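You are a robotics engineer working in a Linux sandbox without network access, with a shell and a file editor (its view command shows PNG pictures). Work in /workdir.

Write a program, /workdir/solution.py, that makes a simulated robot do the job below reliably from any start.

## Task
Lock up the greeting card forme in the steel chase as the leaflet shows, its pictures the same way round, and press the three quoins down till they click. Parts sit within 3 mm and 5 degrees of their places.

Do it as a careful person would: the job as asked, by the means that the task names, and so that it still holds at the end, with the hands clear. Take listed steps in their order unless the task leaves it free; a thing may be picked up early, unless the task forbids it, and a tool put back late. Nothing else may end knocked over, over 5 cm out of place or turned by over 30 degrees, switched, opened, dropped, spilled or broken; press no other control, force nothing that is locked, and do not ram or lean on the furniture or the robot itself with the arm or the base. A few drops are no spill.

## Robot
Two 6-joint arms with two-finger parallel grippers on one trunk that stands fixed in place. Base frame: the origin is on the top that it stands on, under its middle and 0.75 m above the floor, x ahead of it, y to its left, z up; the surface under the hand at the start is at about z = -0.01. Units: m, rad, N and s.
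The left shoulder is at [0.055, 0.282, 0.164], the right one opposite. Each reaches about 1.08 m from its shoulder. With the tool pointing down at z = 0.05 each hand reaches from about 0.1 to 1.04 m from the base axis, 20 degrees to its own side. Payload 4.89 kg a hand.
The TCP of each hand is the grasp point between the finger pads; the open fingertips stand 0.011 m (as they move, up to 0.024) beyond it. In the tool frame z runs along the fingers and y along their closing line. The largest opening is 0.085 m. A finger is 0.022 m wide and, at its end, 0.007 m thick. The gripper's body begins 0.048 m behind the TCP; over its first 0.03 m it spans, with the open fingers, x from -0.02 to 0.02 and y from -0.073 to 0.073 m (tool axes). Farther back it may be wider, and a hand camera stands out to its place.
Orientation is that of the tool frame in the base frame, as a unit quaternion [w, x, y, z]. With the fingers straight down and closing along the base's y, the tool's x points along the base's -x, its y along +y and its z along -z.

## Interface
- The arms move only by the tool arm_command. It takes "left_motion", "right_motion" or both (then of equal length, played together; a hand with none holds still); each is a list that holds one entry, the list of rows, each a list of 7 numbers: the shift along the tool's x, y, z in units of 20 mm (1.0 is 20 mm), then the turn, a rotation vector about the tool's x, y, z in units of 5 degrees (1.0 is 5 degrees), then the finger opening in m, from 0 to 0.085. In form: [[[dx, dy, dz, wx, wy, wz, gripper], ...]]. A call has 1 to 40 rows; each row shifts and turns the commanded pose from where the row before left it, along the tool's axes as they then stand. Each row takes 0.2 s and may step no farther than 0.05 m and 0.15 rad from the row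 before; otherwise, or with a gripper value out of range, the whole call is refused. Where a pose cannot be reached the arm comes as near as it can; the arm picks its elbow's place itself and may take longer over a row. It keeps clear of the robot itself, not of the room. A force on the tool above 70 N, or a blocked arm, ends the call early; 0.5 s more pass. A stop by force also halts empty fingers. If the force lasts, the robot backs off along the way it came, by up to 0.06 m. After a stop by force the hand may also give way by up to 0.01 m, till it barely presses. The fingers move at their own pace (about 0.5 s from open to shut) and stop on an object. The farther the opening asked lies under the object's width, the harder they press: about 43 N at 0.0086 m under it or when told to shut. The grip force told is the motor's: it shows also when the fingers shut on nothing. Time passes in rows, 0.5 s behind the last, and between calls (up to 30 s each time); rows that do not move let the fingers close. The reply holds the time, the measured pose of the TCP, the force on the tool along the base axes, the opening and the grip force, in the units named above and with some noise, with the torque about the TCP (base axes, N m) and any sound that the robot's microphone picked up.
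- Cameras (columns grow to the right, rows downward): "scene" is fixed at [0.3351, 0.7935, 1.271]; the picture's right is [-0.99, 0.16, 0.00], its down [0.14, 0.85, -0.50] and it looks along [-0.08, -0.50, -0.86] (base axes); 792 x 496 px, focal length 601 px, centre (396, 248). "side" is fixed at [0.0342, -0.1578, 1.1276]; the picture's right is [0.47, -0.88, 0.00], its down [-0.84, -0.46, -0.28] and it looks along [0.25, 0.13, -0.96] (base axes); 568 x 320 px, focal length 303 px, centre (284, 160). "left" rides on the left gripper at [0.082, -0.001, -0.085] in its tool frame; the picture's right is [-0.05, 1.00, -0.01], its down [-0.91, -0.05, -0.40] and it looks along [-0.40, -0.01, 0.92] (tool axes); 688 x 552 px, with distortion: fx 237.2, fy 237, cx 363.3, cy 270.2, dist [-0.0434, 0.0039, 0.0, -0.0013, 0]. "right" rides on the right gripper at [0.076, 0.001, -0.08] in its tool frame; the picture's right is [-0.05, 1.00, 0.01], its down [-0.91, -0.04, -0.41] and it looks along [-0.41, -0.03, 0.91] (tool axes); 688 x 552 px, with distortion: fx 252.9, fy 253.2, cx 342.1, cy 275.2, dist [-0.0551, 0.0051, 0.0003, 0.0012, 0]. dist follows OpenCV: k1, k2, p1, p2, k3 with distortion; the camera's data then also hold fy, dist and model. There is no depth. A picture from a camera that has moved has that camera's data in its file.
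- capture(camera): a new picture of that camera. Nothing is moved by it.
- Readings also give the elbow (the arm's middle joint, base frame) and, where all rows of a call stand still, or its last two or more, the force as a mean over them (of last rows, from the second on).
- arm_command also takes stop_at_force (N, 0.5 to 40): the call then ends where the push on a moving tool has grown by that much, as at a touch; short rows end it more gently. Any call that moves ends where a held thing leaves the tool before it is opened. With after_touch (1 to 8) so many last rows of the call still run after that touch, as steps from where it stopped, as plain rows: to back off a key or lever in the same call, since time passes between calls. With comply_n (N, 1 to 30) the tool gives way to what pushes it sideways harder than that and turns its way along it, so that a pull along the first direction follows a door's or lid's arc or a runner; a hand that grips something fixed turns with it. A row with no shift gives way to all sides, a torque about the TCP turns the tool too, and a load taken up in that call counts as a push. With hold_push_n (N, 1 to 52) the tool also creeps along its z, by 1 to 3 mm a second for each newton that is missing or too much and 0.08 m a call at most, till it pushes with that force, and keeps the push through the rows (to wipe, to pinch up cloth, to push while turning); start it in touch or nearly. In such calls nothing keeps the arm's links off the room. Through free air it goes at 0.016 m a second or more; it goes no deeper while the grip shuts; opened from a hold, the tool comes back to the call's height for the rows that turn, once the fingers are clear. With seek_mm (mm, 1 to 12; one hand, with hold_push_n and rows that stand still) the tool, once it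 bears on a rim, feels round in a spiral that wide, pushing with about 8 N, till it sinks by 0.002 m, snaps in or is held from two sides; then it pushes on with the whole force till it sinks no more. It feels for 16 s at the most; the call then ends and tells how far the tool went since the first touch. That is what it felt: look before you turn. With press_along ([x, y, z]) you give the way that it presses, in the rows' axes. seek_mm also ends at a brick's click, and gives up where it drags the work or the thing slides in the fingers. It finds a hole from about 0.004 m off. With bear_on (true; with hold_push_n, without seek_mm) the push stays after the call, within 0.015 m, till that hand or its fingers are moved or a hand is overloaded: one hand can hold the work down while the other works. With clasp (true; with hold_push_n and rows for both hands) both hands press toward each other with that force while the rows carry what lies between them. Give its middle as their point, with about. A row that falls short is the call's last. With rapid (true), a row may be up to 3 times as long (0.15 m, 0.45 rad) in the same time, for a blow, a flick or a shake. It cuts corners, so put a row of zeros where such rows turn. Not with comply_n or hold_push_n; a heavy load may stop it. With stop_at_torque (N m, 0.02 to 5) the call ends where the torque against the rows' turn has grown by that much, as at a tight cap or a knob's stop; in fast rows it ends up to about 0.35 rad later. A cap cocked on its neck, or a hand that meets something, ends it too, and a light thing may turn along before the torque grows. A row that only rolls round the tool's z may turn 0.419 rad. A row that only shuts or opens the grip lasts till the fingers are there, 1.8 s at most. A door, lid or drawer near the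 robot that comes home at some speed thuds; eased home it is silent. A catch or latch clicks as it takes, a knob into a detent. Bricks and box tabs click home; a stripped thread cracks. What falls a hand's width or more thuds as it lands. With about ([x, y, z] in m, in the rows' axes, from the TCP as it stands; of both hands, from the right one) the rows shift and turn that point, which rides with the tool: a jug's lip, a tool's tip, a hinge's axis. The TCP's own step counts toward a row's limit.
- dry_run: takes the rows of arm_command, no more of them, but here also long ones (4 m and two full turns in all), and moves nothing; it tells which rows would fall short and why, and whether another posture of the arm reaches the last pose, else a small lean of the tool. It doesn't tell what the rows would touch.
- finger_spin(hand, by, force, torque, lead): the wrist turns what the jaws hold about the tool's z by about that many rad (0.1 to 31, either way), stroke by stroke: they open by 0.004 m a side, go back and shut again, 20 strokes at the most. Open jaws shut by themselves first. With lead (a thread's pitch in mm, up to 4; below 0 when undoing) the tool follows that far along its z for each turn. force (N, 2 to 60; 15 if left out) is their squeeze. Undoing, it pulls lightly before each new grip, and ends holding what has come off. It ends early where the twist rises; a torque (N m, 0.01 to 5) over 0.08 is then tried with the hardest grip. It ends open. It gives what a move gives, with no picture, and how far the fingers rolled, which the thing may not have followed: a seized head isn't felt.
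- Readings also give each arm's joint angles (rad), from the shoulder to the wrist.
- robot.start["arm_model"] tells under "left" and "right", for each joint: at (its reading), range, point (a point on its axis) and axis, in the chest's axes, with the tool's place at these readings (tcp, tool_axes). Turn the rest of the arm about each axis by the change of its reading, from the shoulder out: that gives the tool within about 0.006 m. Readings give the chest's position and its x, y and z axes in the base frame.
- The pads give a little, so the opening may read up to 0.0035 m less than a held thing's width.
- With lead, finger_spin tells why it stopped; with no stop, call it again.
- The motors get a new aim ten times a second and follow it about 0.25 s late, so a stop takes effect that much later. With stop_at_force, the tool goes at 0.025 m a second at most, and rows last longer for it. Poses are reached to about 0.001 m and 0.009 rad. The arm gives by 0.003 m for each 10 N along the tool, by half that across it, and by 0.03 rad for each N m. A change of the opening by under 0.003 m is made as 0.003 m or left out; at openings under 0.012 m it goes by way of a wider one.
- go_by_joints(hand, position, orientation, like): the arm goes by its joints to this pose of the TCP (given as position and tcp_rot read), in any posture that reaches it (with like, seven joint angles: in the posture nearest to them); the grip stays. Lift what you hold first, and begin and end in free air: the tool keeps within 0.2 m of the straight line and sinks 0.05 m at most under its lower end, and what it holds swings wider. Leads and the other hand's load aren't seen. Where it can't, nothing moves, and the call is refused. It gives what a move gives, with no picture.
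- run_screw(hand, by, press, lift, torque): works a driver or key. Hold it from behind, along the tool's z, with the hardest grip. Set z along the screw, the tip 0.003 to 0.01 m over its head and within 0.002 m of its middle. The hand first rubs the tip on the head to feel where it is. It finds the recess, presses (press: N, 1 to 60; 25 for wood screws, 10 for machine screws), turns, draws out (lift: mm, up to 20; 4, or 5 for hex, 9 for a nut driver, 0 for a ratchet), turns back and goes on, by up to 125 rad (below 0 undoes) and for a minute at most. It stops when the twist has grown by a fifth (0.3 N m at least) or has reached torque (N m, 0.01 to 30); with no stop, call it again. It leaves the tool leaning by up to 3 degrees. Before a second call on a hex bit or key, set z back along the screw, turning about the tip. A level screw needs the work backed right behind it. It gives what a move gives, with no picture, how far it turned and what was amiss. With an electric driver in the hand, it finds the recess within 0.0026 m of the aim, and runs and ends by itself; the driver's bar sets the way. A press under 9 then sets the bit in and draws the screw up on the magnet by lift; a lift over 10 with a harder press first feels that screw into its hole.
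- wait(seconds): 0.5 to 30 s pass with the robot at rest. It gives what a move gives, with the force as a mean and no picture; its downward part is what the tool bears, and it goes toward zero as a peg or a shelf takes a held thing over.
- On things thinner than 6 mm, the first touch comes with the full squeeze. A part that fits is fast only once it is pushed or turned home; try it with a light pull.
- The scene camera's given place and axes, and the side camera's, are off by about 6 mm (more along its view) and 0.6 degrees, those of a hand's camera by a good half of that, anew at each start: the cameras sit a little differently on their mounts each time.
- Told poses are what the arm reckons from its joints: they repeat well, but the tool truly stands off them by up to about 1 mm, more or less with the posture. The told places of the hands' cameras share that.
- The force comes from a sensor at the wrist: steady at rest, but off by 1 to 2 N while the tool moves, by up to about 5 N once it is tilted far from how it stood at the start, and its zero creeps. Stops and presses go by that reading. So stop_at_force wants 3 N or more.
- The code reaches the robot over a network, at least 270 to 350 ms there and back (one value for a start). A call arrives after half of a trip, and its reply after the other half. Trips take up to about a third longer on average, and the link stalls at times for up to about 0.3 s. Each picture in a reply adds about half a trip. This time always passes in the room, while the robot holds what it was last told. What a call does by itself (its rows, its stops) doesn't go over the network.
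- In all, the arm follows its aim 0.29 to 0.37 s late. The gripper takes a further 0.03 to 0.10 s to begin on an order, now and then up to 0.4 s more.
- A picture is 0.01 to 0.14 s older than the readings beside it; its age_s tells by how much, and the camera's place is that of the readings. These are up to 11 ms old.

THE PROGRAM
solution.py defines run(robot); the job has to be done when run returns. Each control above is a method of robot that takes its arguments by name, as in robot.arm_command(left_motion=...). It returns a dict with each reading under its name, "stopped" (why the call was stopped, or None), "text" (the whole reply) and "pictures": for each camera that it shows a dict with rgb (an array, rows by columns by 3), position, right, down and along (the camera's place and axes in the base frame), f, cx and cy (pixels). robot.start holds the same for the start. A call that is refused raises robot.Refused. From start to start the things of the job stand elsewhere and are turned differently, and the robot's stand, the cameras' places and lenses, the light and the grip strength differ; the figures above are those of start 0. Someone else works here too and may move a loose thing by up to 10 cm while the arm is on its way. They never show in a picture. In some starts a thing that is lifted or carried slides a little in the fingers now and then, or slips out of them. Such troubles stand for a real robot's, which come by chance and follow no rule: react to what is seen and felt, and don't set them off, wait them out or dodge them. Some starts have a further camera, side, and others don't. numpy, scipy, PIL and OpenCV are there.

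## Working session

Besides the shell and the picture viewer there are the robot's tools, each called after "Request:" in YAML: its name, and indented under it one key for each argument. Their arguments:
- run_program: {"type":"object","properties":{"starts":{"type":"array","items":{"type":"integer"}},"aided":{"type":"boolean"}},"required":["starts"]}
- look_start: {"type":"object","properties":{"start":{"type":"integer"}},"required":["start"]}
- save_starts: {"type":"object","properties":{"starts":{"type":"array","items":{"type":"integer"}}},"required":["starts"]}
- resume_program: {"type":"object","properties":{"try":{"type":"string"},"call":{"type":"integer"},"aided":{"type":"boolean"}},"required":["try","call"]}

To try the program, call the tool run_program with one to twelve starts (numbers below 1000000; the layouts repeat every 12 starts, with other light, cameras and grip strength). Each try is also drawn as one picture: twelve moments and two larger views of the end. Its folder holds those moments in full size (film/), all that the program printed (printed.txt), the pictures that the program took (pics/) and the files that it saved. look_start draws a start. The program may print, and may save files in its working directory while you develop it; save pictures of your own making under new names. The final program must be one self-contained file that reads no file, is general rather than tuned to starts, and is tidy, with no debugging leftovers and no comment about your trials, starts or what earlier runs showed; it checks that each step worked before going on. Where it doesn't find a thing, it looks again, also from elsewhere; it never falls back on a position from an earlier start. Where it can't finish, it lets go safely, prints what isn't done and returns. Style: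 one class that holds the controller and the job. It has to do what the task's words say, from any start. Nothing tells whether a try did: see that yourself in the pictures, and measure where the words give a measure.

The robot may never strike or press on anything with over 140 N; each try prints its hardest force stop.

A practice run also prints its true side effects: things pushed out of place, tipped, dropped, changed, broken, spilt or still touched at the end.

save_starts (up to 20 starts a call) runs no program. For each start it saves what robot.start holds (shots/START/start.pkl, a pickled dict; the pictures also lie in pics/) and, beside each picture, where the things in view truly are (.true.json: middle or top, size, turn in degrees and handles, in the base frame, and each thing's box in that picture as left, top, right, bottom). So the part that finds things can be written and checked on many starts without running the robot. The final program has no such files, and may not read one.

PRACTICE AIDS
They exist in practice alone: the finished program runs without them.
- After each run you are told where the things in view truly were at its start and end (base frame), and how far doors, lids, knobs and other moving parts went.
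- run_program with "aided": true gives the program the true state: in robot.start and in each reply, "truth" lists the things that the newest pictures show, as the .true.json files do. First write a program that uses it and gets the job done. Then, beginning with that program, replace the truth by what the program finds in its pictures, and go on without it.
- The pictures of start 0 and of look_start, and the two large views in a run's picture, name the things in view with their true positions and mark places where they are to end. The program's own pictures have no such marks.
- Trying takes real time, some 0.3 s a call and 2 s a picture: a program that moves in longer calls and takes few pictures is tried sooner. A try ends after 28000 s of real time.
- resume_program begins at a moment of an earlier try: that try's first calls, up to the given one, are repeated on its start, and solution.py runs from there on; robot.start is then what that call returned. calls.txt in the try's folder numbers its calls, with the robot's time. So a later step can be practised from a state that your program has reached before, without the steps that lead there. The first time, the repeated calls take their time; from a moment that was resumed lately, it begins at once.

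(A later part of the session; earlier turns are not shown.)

View /workdir/pics/m0.png

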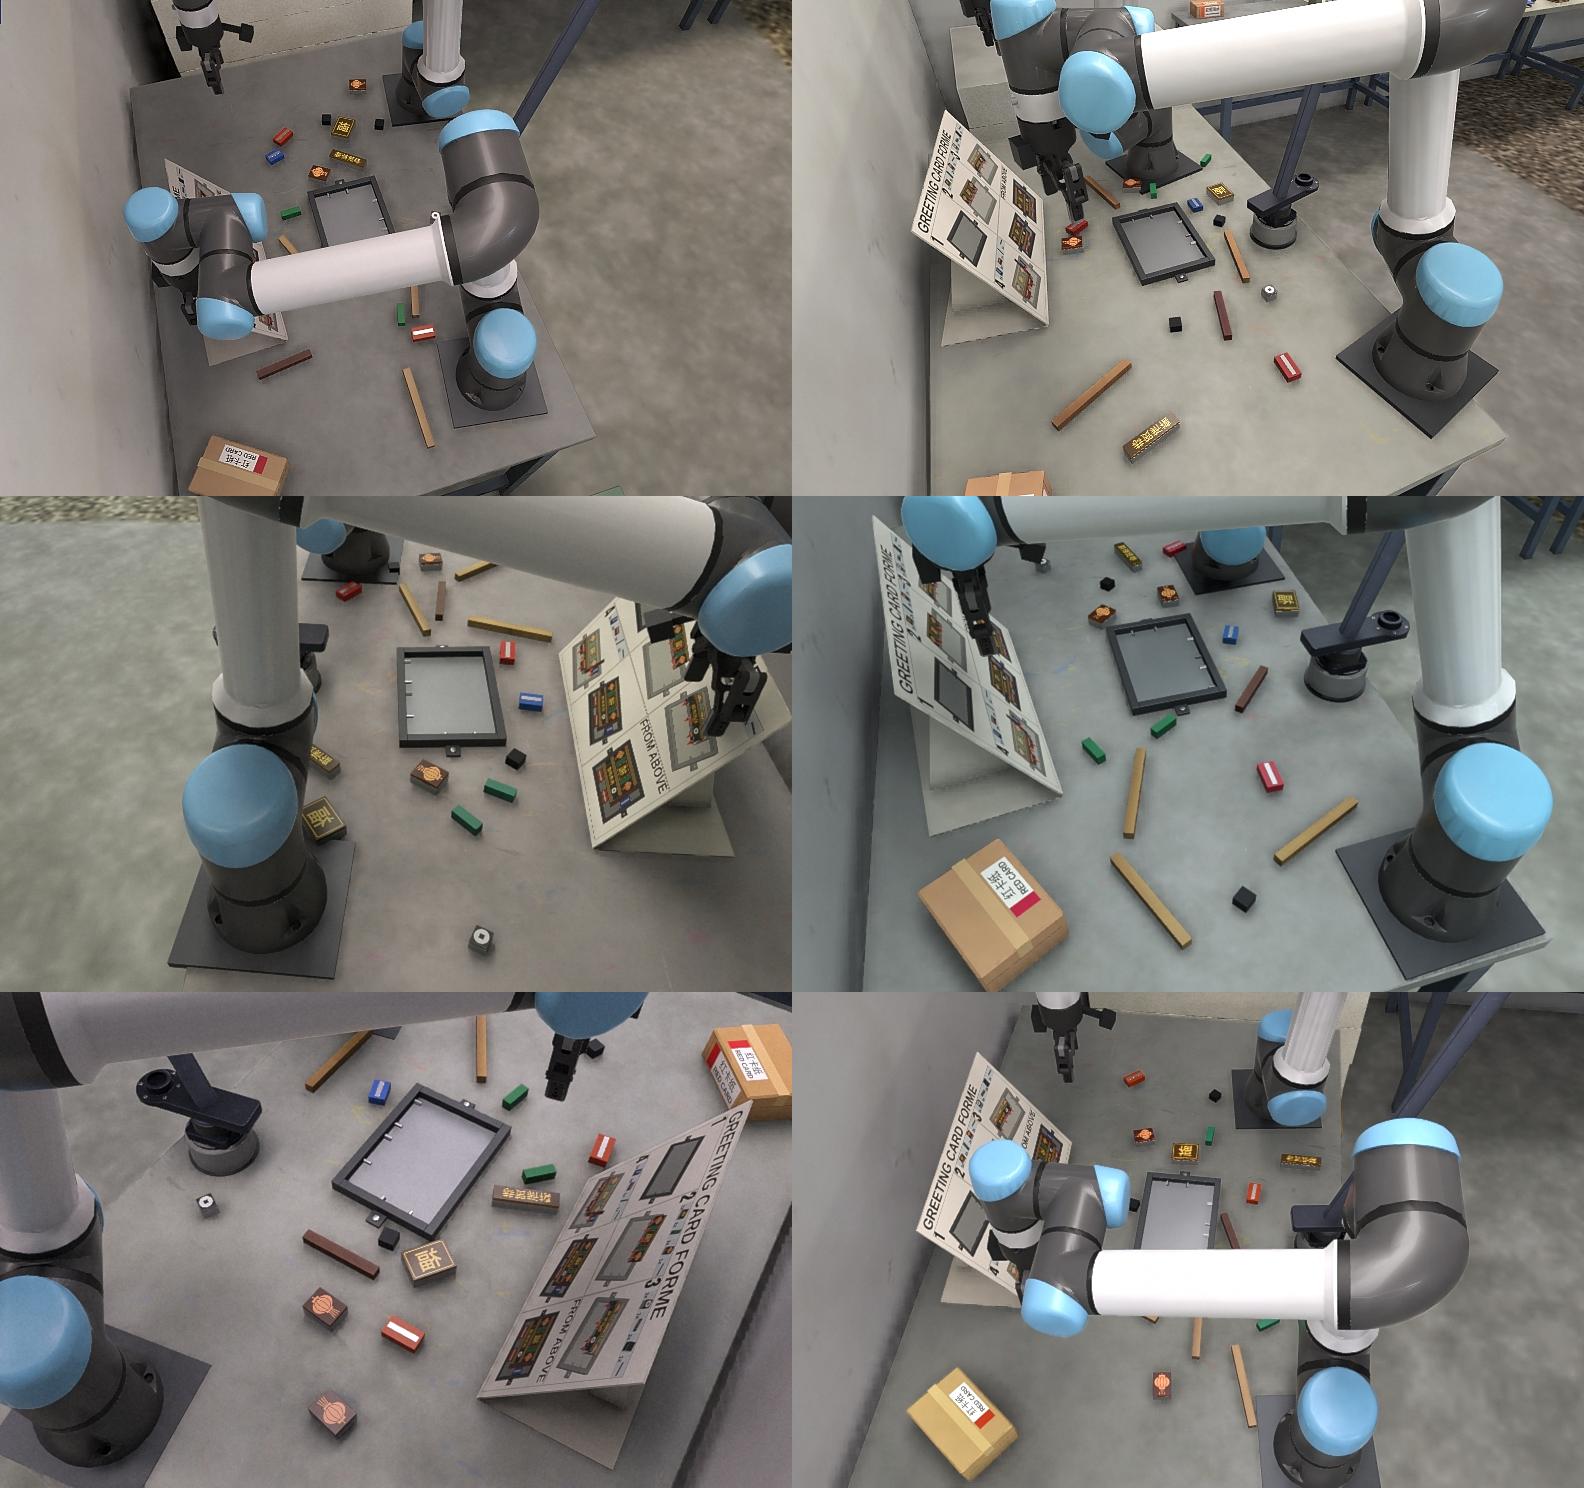

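View /workdir/pics/m1.png

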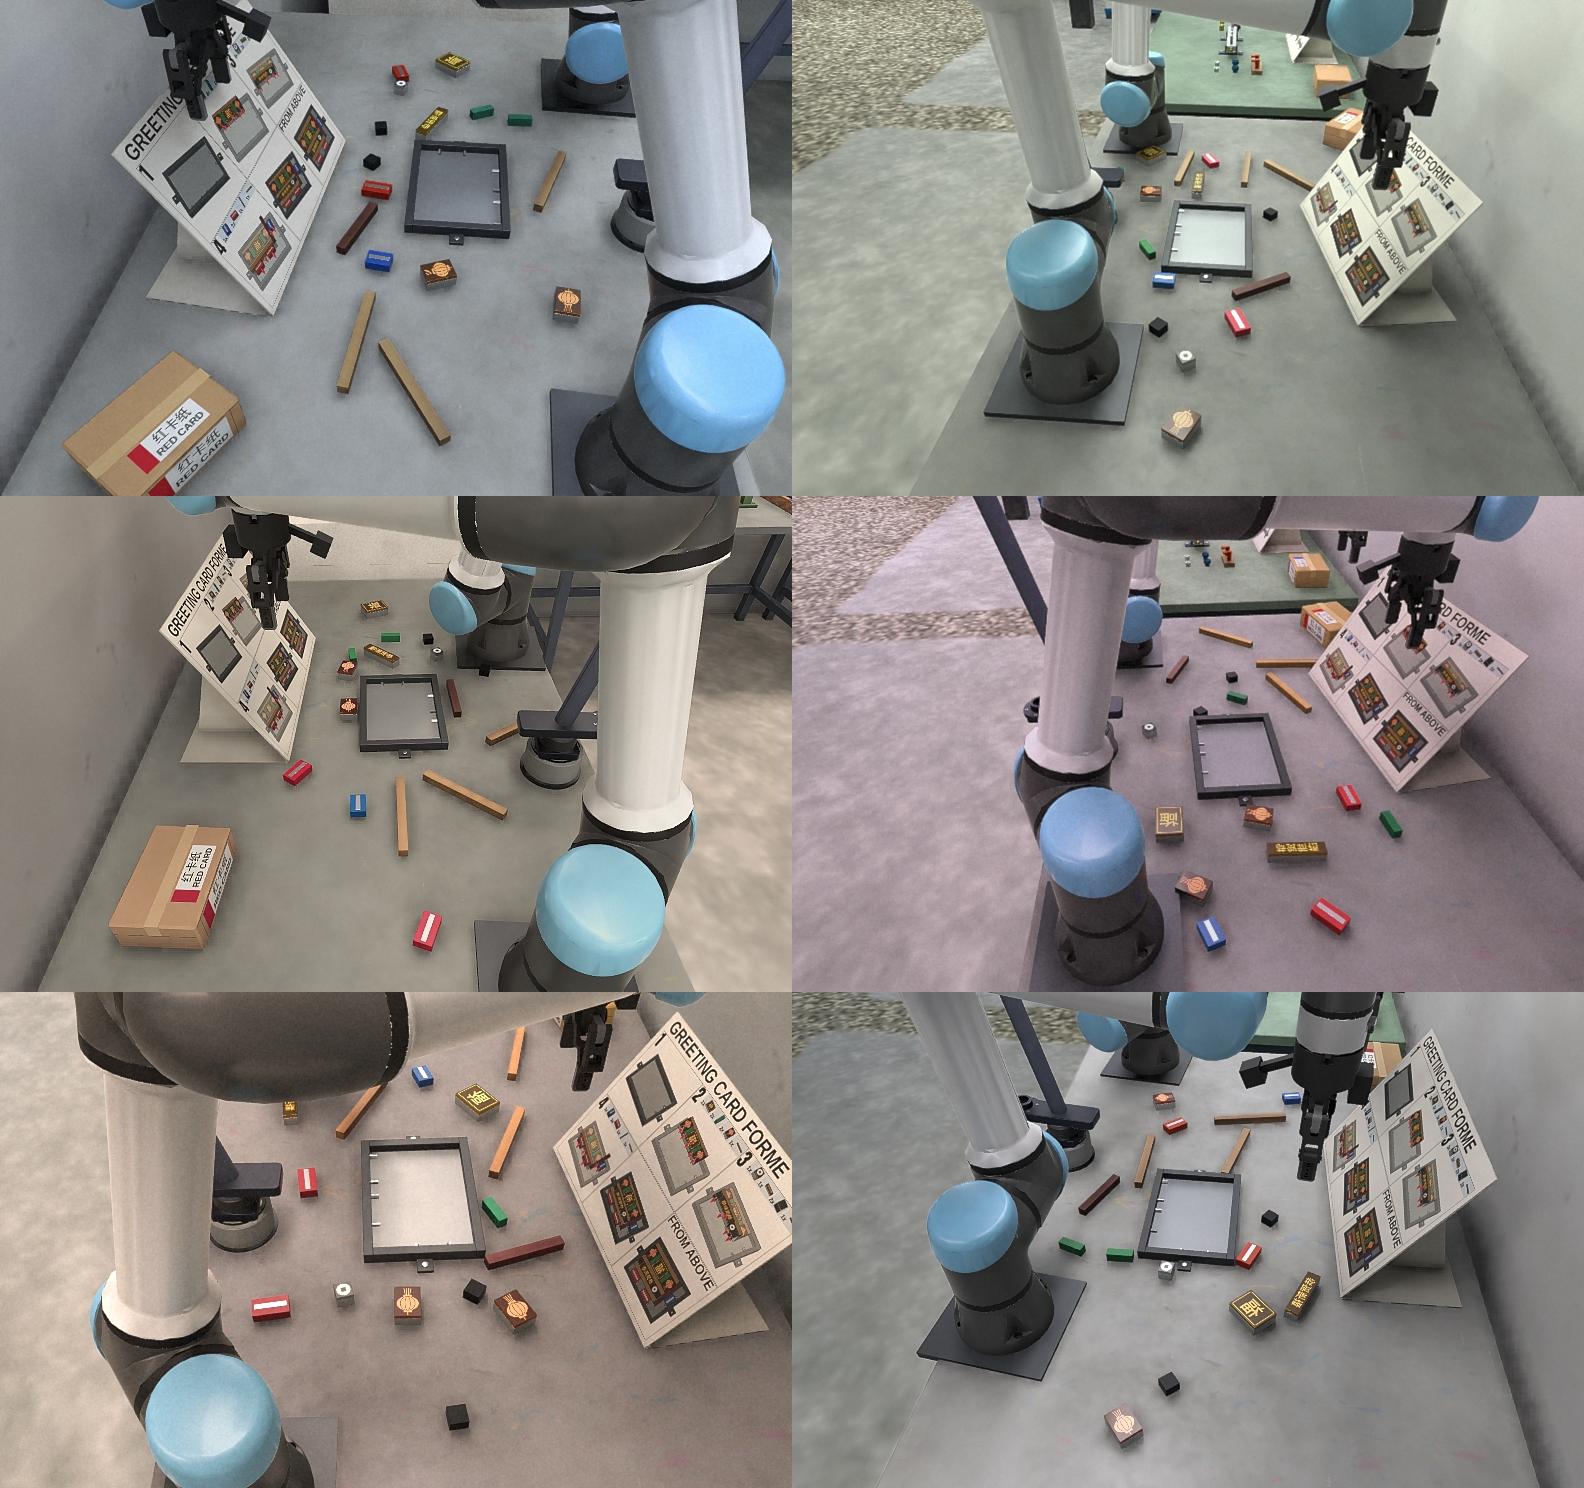

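```bash
cd /workdir; cat > geo.py <<'E'
import numpy as np, cv2, json, pickle
def KD(c):
    K=np.array([[c['f'],0,c['cx']],[0,c.get('fy',c['f']),c['cy']],[0,0,1.]])
    return K,np.array(c.get('dist',[0]*5),float)
def RC(c): return np.array([c['right'],c['down'],c['along']],float).T
def rays(c,uv):
    K,D=KD(c); n=cv2.undistortPoints(np.array(uv,float).reshape(-1,1,2),K,D).reshape(-1,2)
    d=np.c_[n,np.ones(len(n))]@RC(c).T
    return d/np.linalg.norm(d,axis=1,keepdims=True)
def onz(c,uv,z):
    d=rays(c,uv);p=np.array(c['position']);return p+d*((z-p[2])/d[:,2:3])
def proj(c,P):
    K,D=KD(c); q=(np.array(P,float).reshape(-1,3)-c['position'])@RC(c)
    return cv2.projectPoints(q,np.zeros(3),np.zeros(3),K,D)[0].reshape(-1,2)
def tri(obs):
    A=np.zeros((3,3));b=np.zeros(3)
    for c,uv in obs:
        d=rays(c,[uv])[0];M=np.eye(3)-np.outer(d,d);A+=M;b+=M@np.array(c['position'])
    return np.linalg.solve(A,b)
def load(path):
    c=json.load(open(path.replace('.png','.json')));c['rgb']=cv2.imread(path)[:,:,::-1].copy()
    for k in('position','right','down','along'): c[k]=np.array(c[k])
    return c
E
python3 -c "
from geo import *
P=pickle.load(open('shots/0/start.pkl','rb'))['pictures']
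L,R,S,C=P['left'],P['right'],P['side'],P['scene']
print(tri([(L,(360,142)),(R,(650,158)),(C,(287,340))]))
print(tri([(L,(412,343)),(S,(250,34))]))
print(tri([(L,(105,211)),(R,(410,209))]))
print(tri([(C,(165,159)),(S,(358,38))]))
print(onz(C,[(308,190),(374,177)],0.008), onz(R,[(413,103),(594,72)],0.008))
"
```

```text
[0.49067954 0.2651153  0.00548478]
[0.60990352 0.28732799 0.24547681]
[ 0.55399988 -0.11811838  0.0020185 ]
[ 0.69204076 -0.05447413  0.30917201]
[[ 0.41511883 -0.13919184  0.008     ]
 [ 0.24137926 -0.15349135  0.008     ]] [[ 0.40311317 -0.12170262  0.008     ]
 [ 0.36973528  0.13059451  0.008     ]]
```

Request:
look_start:
  start: 4

```text
clock: 0.0
left_position: [0.4933, 0.4717, 0.3026]
left_tcp_rot: [0.0, 0.0, 1.0, 0.0]
left_contact_force: [0.0, 0.0, 0.0]
left_ft_torque: [0.0, 0.0, 0.0]
left_opening: 0.0853
left_grip_force: 0.2
left_joint angles: [-0.431, -0.178, 0.0, 1.845, 1.667, 1.571, -0.431]
left_elbow: [-0.005, 0.382, 0.5819]
right_position: [0.4732, 0.0353, 0.311]
right_tcp_rot: [0.0, 0.0, 1.0, 0.0]
right_contact_force: [0.0, 0.0, 0.0]
right_ft_torque: [0.0, 0.0, 0.0]
right_opening: 0.0853
right_grip_force: 0.1
right_joint angles: [0.614, 0.258, 0.0, 1.368, 1.627, 1.571, 0.614]
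right_elbow: [0.1449, -0.352, 0.575]
chest position: [-0.0, -0.0, 0.1641]
chest axes: [[1.0, -0.0003, 0.0], [0.0003, 1.0, 0.0], [0.0, 0.0, 1.0]]
pictures: runs/002_start4/pics/000_scene.png, runs/002_start4/pics/000_right.png, runs/002_start4/pics/000_left.png, runs/002_start4/pics/000_side.png
```

```bash
cd /workdir; mkdir -p dev; cat > dev/base.py <<'E'
import numpy as np, cv2, pickle
from scipy.spatial.transform import Rotation as Rot
def quat2R(q): return Rot.from_quat([q[1],q[2],q[3],q[0]]).as_matrix()
DOWN=np.diag([-1.,1,-1])
def Rz(a): return Rot.from_rotvec([0,0,a]).as_matrix()
def Ry(a): return Rot.from_rotvec([0,a,0]).as_matrix()
def tool(yaw,tilt=0): return Rz(yaw)@Ry(-tilt)@DOWN
class B:
    def __init__(s,robot): s.r=robot; s.st=dict(robot.start)
    def pose(s,h): return np.array(s.st[h+'_position']),quat2R(s.st[h+'_tcp_rot'])
    def rows(s,p0,R0,p,R,g,step=0.04,turn=0.13):
        rv=Rot.from_matrix(R0.T@R).as_rotvec()
        n=max(1,int(np.ceil(max(np.linalg.norm(p-p0)/step,np.linalg.norm(rv)/turn))))
        out=[];Rc=R0
        for i in range(n):
            out.append([*map(float,Rc.T@(p-p0)/n/0.02),*map(float,np.degrees(rv/n)/5),g]);Rc=Rc@Rot.from_rotvec(rv/n).as_matrix()
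        return out
    def go(s,h,p,R,g=0.085,step=0.04,hold=0,**k):
        p0,R0=s.pose(h);rows=s.rows(p0,R0,np.array(p,float),R,g,step)+[[0,0,0,0,0,0,g]]*hold
        for i in range(0,len(rows),40):
            r=s.r.arm_command(**{h+'_motion':[rows[i:i+40]]},**k);s.st.update(r)
            if r['stopped']: print('stopped',r['stopped']);break
        q,Q=s.pose(h)
        print(h,'t',r['clock'],'err',np.round((q-p)*1000,1),np.round(np.degrees(Rot.from_matrix(Q@R.T).as_rotvec()),2),'F',r[h+'_contact_force'],r[h+'_opening'],list(r.get('pictures',{})))
        return r
    def cap(s,c):
        r=s.r.capture(camera=c);return r
E
cat dev/base.py > solution.py; cat >> solution.py <<'E'
def run(robot):
    b=B(robot)
    print(robot.start.get('truth'))
    b.go('right',[0.35,-0.35,0.3],tool(0))
    r=b.go('left',[0.40,0.2,0.3],tool(0))
    print(r['text']); print(list(r))
    n=np.array([-0.88,-0.146,0.45]);u=np.array([0.163,-0.987,0]);v=np.cross(n,u)
    R=tool(np.radians(9.4),np.radians(38))
    def cam(c): b.go('left',c-R@np.array([0.082,0,-0.085]),R); return b.cap('left')
    c0=np.array([0.58,0.083,0.125])
    r=cam(c0+n*0.22-v*0.0)
    print(r['text']); print(list(r))
    for dv in (0.05,-0.03):
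        for du in (-0.12,0,0.12):
            cam(c0+n*0.16+u*du+v*dv)
    b.go('left',[0.36,0,0.2],tool(0));b.cap('left')
    b.go('left',[0.33,0,0.10],tool(0));b.cap('left')
    b.go('left',[0.28,0,0.05],tool(0));b.cap('left')
    b.go('left',[0.25,0.0,0.05],tool(np.radians(-90)));b.cap('left')
    b.go('left',[0.25,0.0,0.05],tool(np.radians(-170)));b.cap('left')
    b.go('left',[0.3,0.3,0.25],tool(np.radians(-90)));b.cap('left')
    b.go('right',[0.49,-0.29,0.04],tool(0));b.cap('right')
    b.go('right',[0.46,-0.29,0.06],tool(0,0.6));b.cap('right')
    b.go('right',[0.33,-0.27,0.05],tool(0));b.cap('right')
    b.cap('scene')
E
```

```text
(no output)
```

Request:
run_program:
  starts: [0]
  aided: true

```text
start 0: the program ran to its end; ended at 47 s after 35 calls; force stops 0; side effects: none; picture: runs/003_start0/film.png
truly, at the start (base frame, m): long wooden stick middle [0.185, 0.17, -0.001], turned 83.0 degrees; copper lantern die middle [0.237, -0.478, 0.002], turned -96.0 degrees; green spacer middle [0.459, -0.072, 0.0], turned 102.0 degrees; big brass die middle [0.296, -0.325, 0.002], turned -115.0 degrees; green spacer middle [0.229, 0.246, 0.0], turned 175.0 degrees; copper lantern die middle [0.375, -0.179, 0.002], turned -116.0 degrees; long wooden stick middle [0.444, 0.071, -0.001], turned -60.0 degrees; black quad middle [0.339, -0.368, 0.0], turned 80.0 degrees; long brass die middle [0.296, -0.216, 0.002], turned 149.0 degrees; small coin die middle [0.101, -0.001, 0.002], turned -111.0 degrees; black quad middle [0.195, -0.329, 0.0], turned -17.0 degrees; long wooden stick middle [0.226, 0.461, -0.001], turned -82.0 degrees; dark side stick middle [0.5, 0.323, -0.001], turned -74.0 degrees; red spring quoin middle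 [0.462, -0.325, 0.0], turned -135.0 degrees; red spring quoin middle [0.186, 0.298, 0.0], turned 2.0 degrees; blue spring quoin middle [0.488, -0.26, 0.0], turned 118.0 degrees
truly, at the end (base frame, m): long wooden stick middle [0.185, 0.17, -0.001], turned 83.0 degrees; copper lantern die middle [0.237, -0.478, 0.002], turned -96.0 degrees; green spacer middle [0.459, -0.072, 0.0], turned 102.0 degrees; big brass die middle [0.296, -0.325, 0.002], turned -115.0 degrees; green spacer middle [0.229, 0.246, 0.0], turned 175.0 degrees; copper lantern die middle [0.375, -0.179, 0.002], turned -116.0 degrees; long wooden stick middle [0.444, 0.071, -0.001], turned -60.0 degrees; black quad middle [0.339, -0.368, 0.0], turned 80.0 degrees; long brass die middle [0.296, -0.216, 0.002], turned 149.0 degrees; small coin die middle [0.101, -0.001, 0.002], turned -111.0 degrees; black quad middle [0.195, -0.329, 0.0], turned -17.0 degrees; long wooden stick middle [0.226, 0.461, -0.001], turned -82.0 degrees; dark side stick middle [0.5, 0.323, -0.001], turned -74.0 degrees; red spring quoin middle [0.462, -0.325, 0.0], turned -135.0 degrees; red spring quoin middle [0.186, 0.298, 0.0], turned 2.0 degrees; blue spring quoin middle [0.488, -0.26, 0.0], turned 118.0 degrees
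: [0.002, 0.0, 1.0, 0.001]
left_contact_force: [0.3, 0.6, -0.5]
left_ft_torque: [-0.08, 0.05, -0.01]
left_opening: 0.0853
left_grip_force: 0.0
left_joint angles: [0.237, -0.26, 0.0, 1.915, 1.656, 1.573, 0.237]
left_elbow: [-0.048, 0.439, 0.5751]
right_position: [0.35, -0.3501, 0.3001]
right_tcp_rot: [0.0, 0.0, 1.0, 0.0]
right_contact_force: [0.1, 0.4, -0.1]
right_ft_torque: [-0.06, 0.03, 0.0]
right_opening: 0.0853
right_grip_force: 0.0
right_joint angles: [-0.229, -0.559, 0.0, 2.084, 1.525, 1.571, -0.229]
right_elbow: [-0.157, -0.3619, 0.5249]
left joints allow a turn about the tool's z of: [3.142, -2.793]
chest position: [-0.0001, -0.0, 0.164]
chest axes: [[1.0, 0.0001, 0.0], [-0.0001, 1.0, 0.0], [0.0, 0.0, 1.0]]
['stopped', 'text', 'clock', 'left_position', 'left_tcp_rot', 'left_contact_force', 'left_ft_torque', 'left_opening', 'left_grip_force', 'left_joint angles', 'left_elbow', 'right_position', 'right_tcp_rot', 'right_contact_force', 'right_ft_torque', 'right_opening', 'right_grip_force', 'right_joint angles', 'right_elbow', "left joints allow a turn about the tool's z of", 'chest position', 'chest axes', 'truth', 'pictures']
left t 6.5 err [-0.2  0.3 -0.2] [0.2  0.42 0.15] F [0.0, 1.2, 0.7] 0.0853 []
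taken
['stopped', 'text', 'taken', 'truth', 'pictures']
left t 8.7 err [ 0.7 -0.2 -0. ] [-0.52 -0.11 -0.12] F [0.0, 0.2, 0.3] 0.0853 []
left t 10.8 err [-0.5 -0.2 -0.9] [ 0.07 -0.17 -0.04] F [0.0, 1.1, -0.1] 0.0853 []
left t 12.8 err [ 0.2 -0.4 -0.5] [0.3  0.06 0.29] F [0.2, 1.4, 0.5] 0.0853 []
left t 15.6 err [ 0.8  0.3 -0.6] [-0.42  0.04 -0.45] F [0.3, 0.4, 0.6] 0.0853 []
left t 17.8 err [ 1.3 -0.8 -0.9] [0.52 0.08 0.01] F [-0.1, 1.5, 0.7] 0.0853 []
left t 19.8 err [-0.1  0.4  0.7] [ 0.05 -0.07  0.32] F [0.0, 1.2, 0.5] 0.0853 []
left t 22.4 err [ 0.3  1.3 -0.4] [-0.46 -0.34 -0.34] F [0.4, 0.6, -0.7] 0.0853 []
left t 24.4 err [-0.9  0.6  0. ] [0.34 0.   0.23] F [-0.7, -0.2, 0.0] 0.0853 []
left t 26.3 err [-0.6 -0.6  0.6] [-0.34  0.   -0.34] F [0.0, 0.5, -0.4] 0.0853 []
left t 30.4 err [ 0.2 -1.1  0.6] [-0.    0.32  0.24] F [-0.2, 0.2, -0.7] 0.0853 []
left t 34.0 err [ 0.5  0.3 -0.8] [0.33 0.14 0.1 ] F [0.4, 0.2, -0.5] 0.0853 []
left t 37.7 err [-1.1  1.  -1. ] [-0.49 -0.   -0.16] F [0.4, -0.2, -0.4] 0.0853 []
right t 40.8 err [-0.2  0.5  0. ] [0.   0.23 0.  ] F [-0.2, 0.2, 0.3] 0.0853 []
right t 43.2 err [-0.4 -0.2  0.3] [ 0.   -0.17  0.  ] F [0.5, -1.3, -2.0] 0.0853 []
right t 45.8 err [ 0.2 -0.9 -0.2] [-0.11 -0.11 -0.11] F [0.4, 0.2, -0.3] 0.0853 []
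```

```bash
cd /workdir; ls runs/003_start0 runs/003_start0/pics; head -c 1500 runs/003_start0/printed.txt; echo; head -5 runs/003_start0/calls.txt | cut -c1-300
```

```text
runs/003_start0:
calls.txt
film
film.png
pics
printed.txt
solution.py

runs/003_start0/pics:
000_left.json
000_left.png
000_right.json
000_right.png
000_scene.json
000_scene.png
000_side.json
000_side.png
005_left.json
005_left.png
007_left.json
007_left.png
009_left.json
009_left.png
012_left.json
012_left.png
014_left.json
014_left.png
016_left.json
016_left.png
019_left.json
019_left.png
021_left.json
021_left.png
024_left.json
024_left.png
026_left.json
026_left.png
029_left.json
029_left.png
031_left.json
031_left.png
034_left.json
034_left.png
036_right.json
036_right.png
039_right.json
039_right.png
041_right.json
041_right.png
042_scene.json
042_scene.png
[{'name': 'long wooden stick', 'centre': [0.185, 0.17, -0.001], 'size': [0.172, 0.016, 0.017], 'yaw': 83.0, 'tilt': 0, 'foot_top_z': [-0.01, 0.008]}, {'name': 'copper lantern die', 'centre': [0.237, -0.478, 0.002], 'size': [0.037, 0.049, 0.024], 'yaw': -96.0, 'tilt': 0, 'foot_top_z': [-0.01, 0.014]}, {'name': 'green spacer', 'centre': [0.459, -0.072, 0.0], 'size': [0.016, 0.049, 0.02], 'yaw': 102.0, 'tilt': 0, 'foot_top_z': [-0.01, 0.01]}, {'name': 'big brass die', 'centre': [0.296, -0.325, 0.002], 'size': [0.065, 0.049, 0.024], 'yaw': -115.0, 'tilt': 0, 'foot_top_z': [-0.01, 0.014]}, {'name': 'green spacer', 'centre': [0.229, 0.246, 0.0], 'size': [0.016, 0.049, 0.02], 'yaw': 175.0, 'tilt': 0, 'foot_top_z': [-0.01, 0.01]}, {'name': 'copper lantern die', 'centre': [0.375, -0.179, 0.002], 'size': [0.037, 0.049, 0.024], 'yaw': -116.0, 'tilt': 0, 'foot_top_z': [-0.01, 0.014]}, {'name': 'long wooden stick', 'centre': [0.444, 0.071, -0.001], 'size':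 [0.172, 0.016, 0.017], 'yaw': -60.0, 'tilt': 0, 'foot_top_z': [-0.01, 0.008]}, {'name': 'black quad', 'centre': [0.339, -0.368, 0.0], 'size': [0.024, 0.024, 0.02], 'yaw': 80.0, 'tilt': 0, 'foot_top_z': [-0.01, 0.01]}, {'name': 'long brass die', 'centre': [0.296, -0.216, 0.002], 'size': [0.098, 0.024, 0.024], 'yaw': 149.0, 'tilt': 0, 'foot_top_z': [-0.01, 0.014]}, {'name': 'small coin die', 'centre': [0.101, -0.001, 0.002], 'size': [0.024, 0.024, 0.024], 'yaw': -111.0, 'tilt': 0, 'foot_top_z': [-0.01, 0.014]}, {'name': 'black quad', 'cen
1 2.2 s arm_command
2 4.3 s arm_command
3 6.5 s arm_command
4 6.8 s capture
5 8.7 s arm_command
```

```bash
cd /workdir; cat > mont.py <<'E'
import sys,cv2,numpy as np
# usage: mont.py out cols scale rot(0/1) crop(x0,y0,x1,y1 or -) files...
out,cols,sc,rot,crop=sys.argv[1],int(sys.argv[2]),float(sys.argv[3]),int(sys.argv[4]),sys.argv[5]
ims=[]
for f in sys.argv[6:]:
    i=cv2.imread(f)
    if crop!='-':
        a,b,c,d=map(int,crop.split(','));i=i[b:d,a:c]
    if rot:i=i[::-1,::-1]
    i=cv2.resize(i,None,fx=sc,fy=sc,interpolation=cv2.INTER_CUBIC if sc>1 else cv2.INTER_AREA)
    cv2.putText(i,f.split('/')[-1],(3,12),0,0.4,(0,255,255),1);ims.append(i)
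H=max(i.shape[0] for i in ims);W=max(i.shape[1] for i in ims)
ims=[cv2.copyMakeBorder(i,0,H-i.shape[0],0,W-i.shape[1],0) for i in ims]
while len(ims)%cols: ims.append(ims[0]*0)
cv2.imwrite(out,np.vstack([np.hstack(ims[i:i+cols]) for i in range(0,len(ims),cols)]))
E
cd runs/003_start0/pics; python3 /workdir/mont.py /workdir/pics/a.png 1 2.2 1 0,0,688,480 005_left.png;  python3 /workdir/mont.py /workdir/pics/b.png 3 2.2 1 220,130,500,400 007_left.png 009_left.png 012_left.png 014_left.png 016_left.png 019_left.png
```

```text
(no output)
```

View /workdir/pics/a.png

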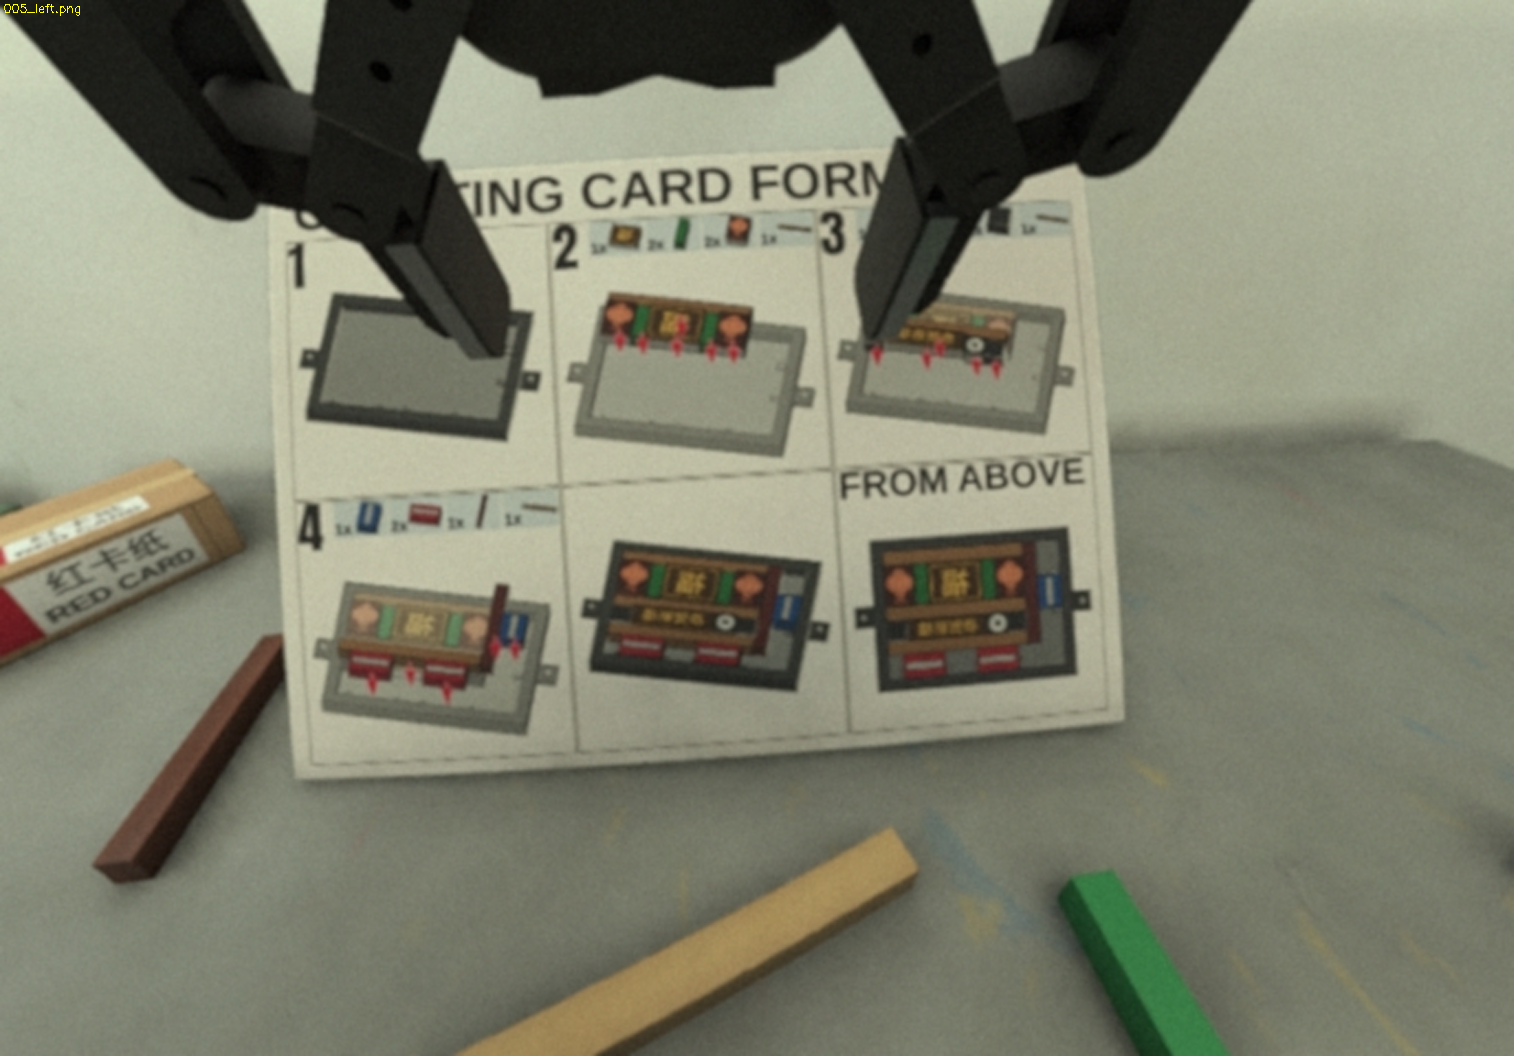

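View /workdir/pics/b.png

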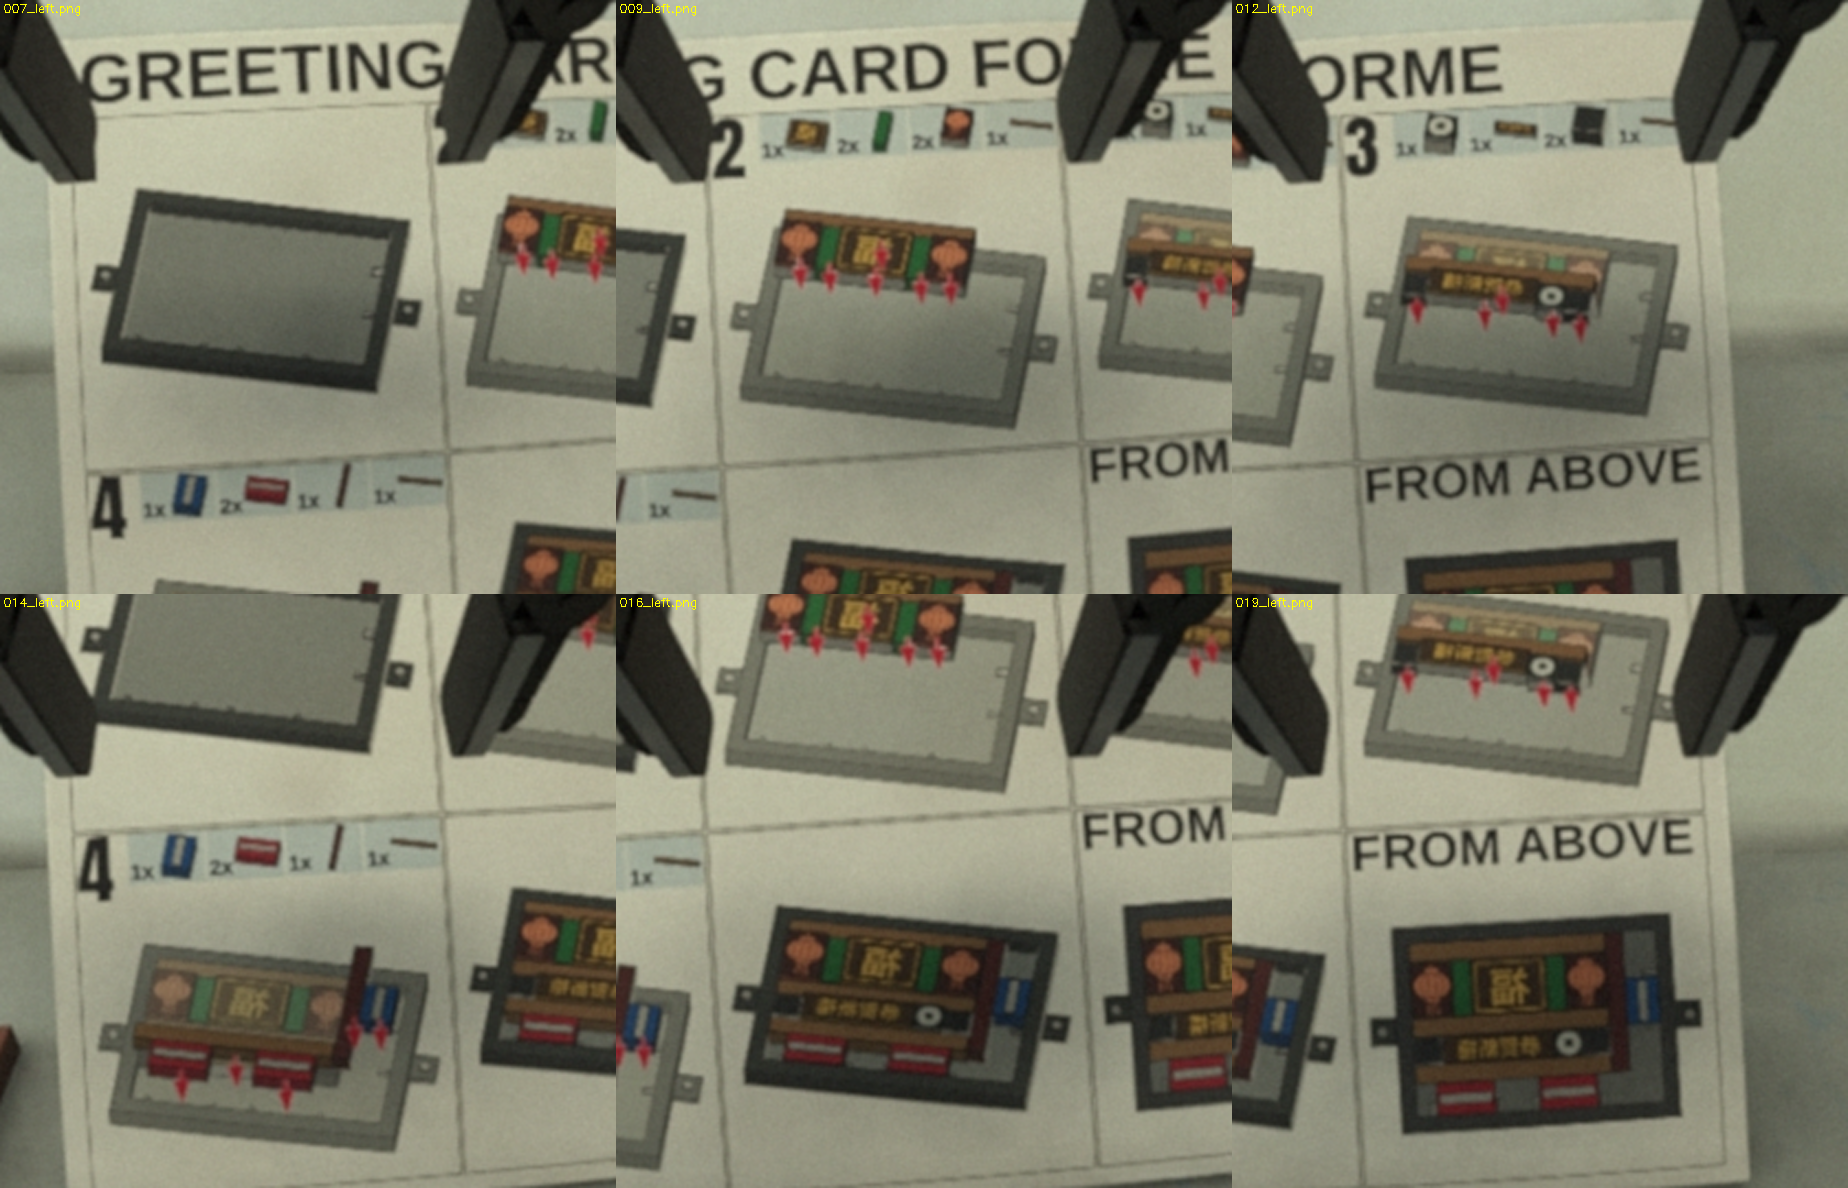

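```bash
cd /workdir/runs/003_start0/pics; python3 /workdir/mont.py /workdir/pics/a.png 2 1.3 1 0,0,688,440 024_left.png 026_left.png 029_left.png 031_left.png;  python3 /workdir/mont.py /workdir/pics/b.png 2 2.0 1 130,60,560,400 036_right.png 039_right.png 041_right.png
```

```text
(no output)
```

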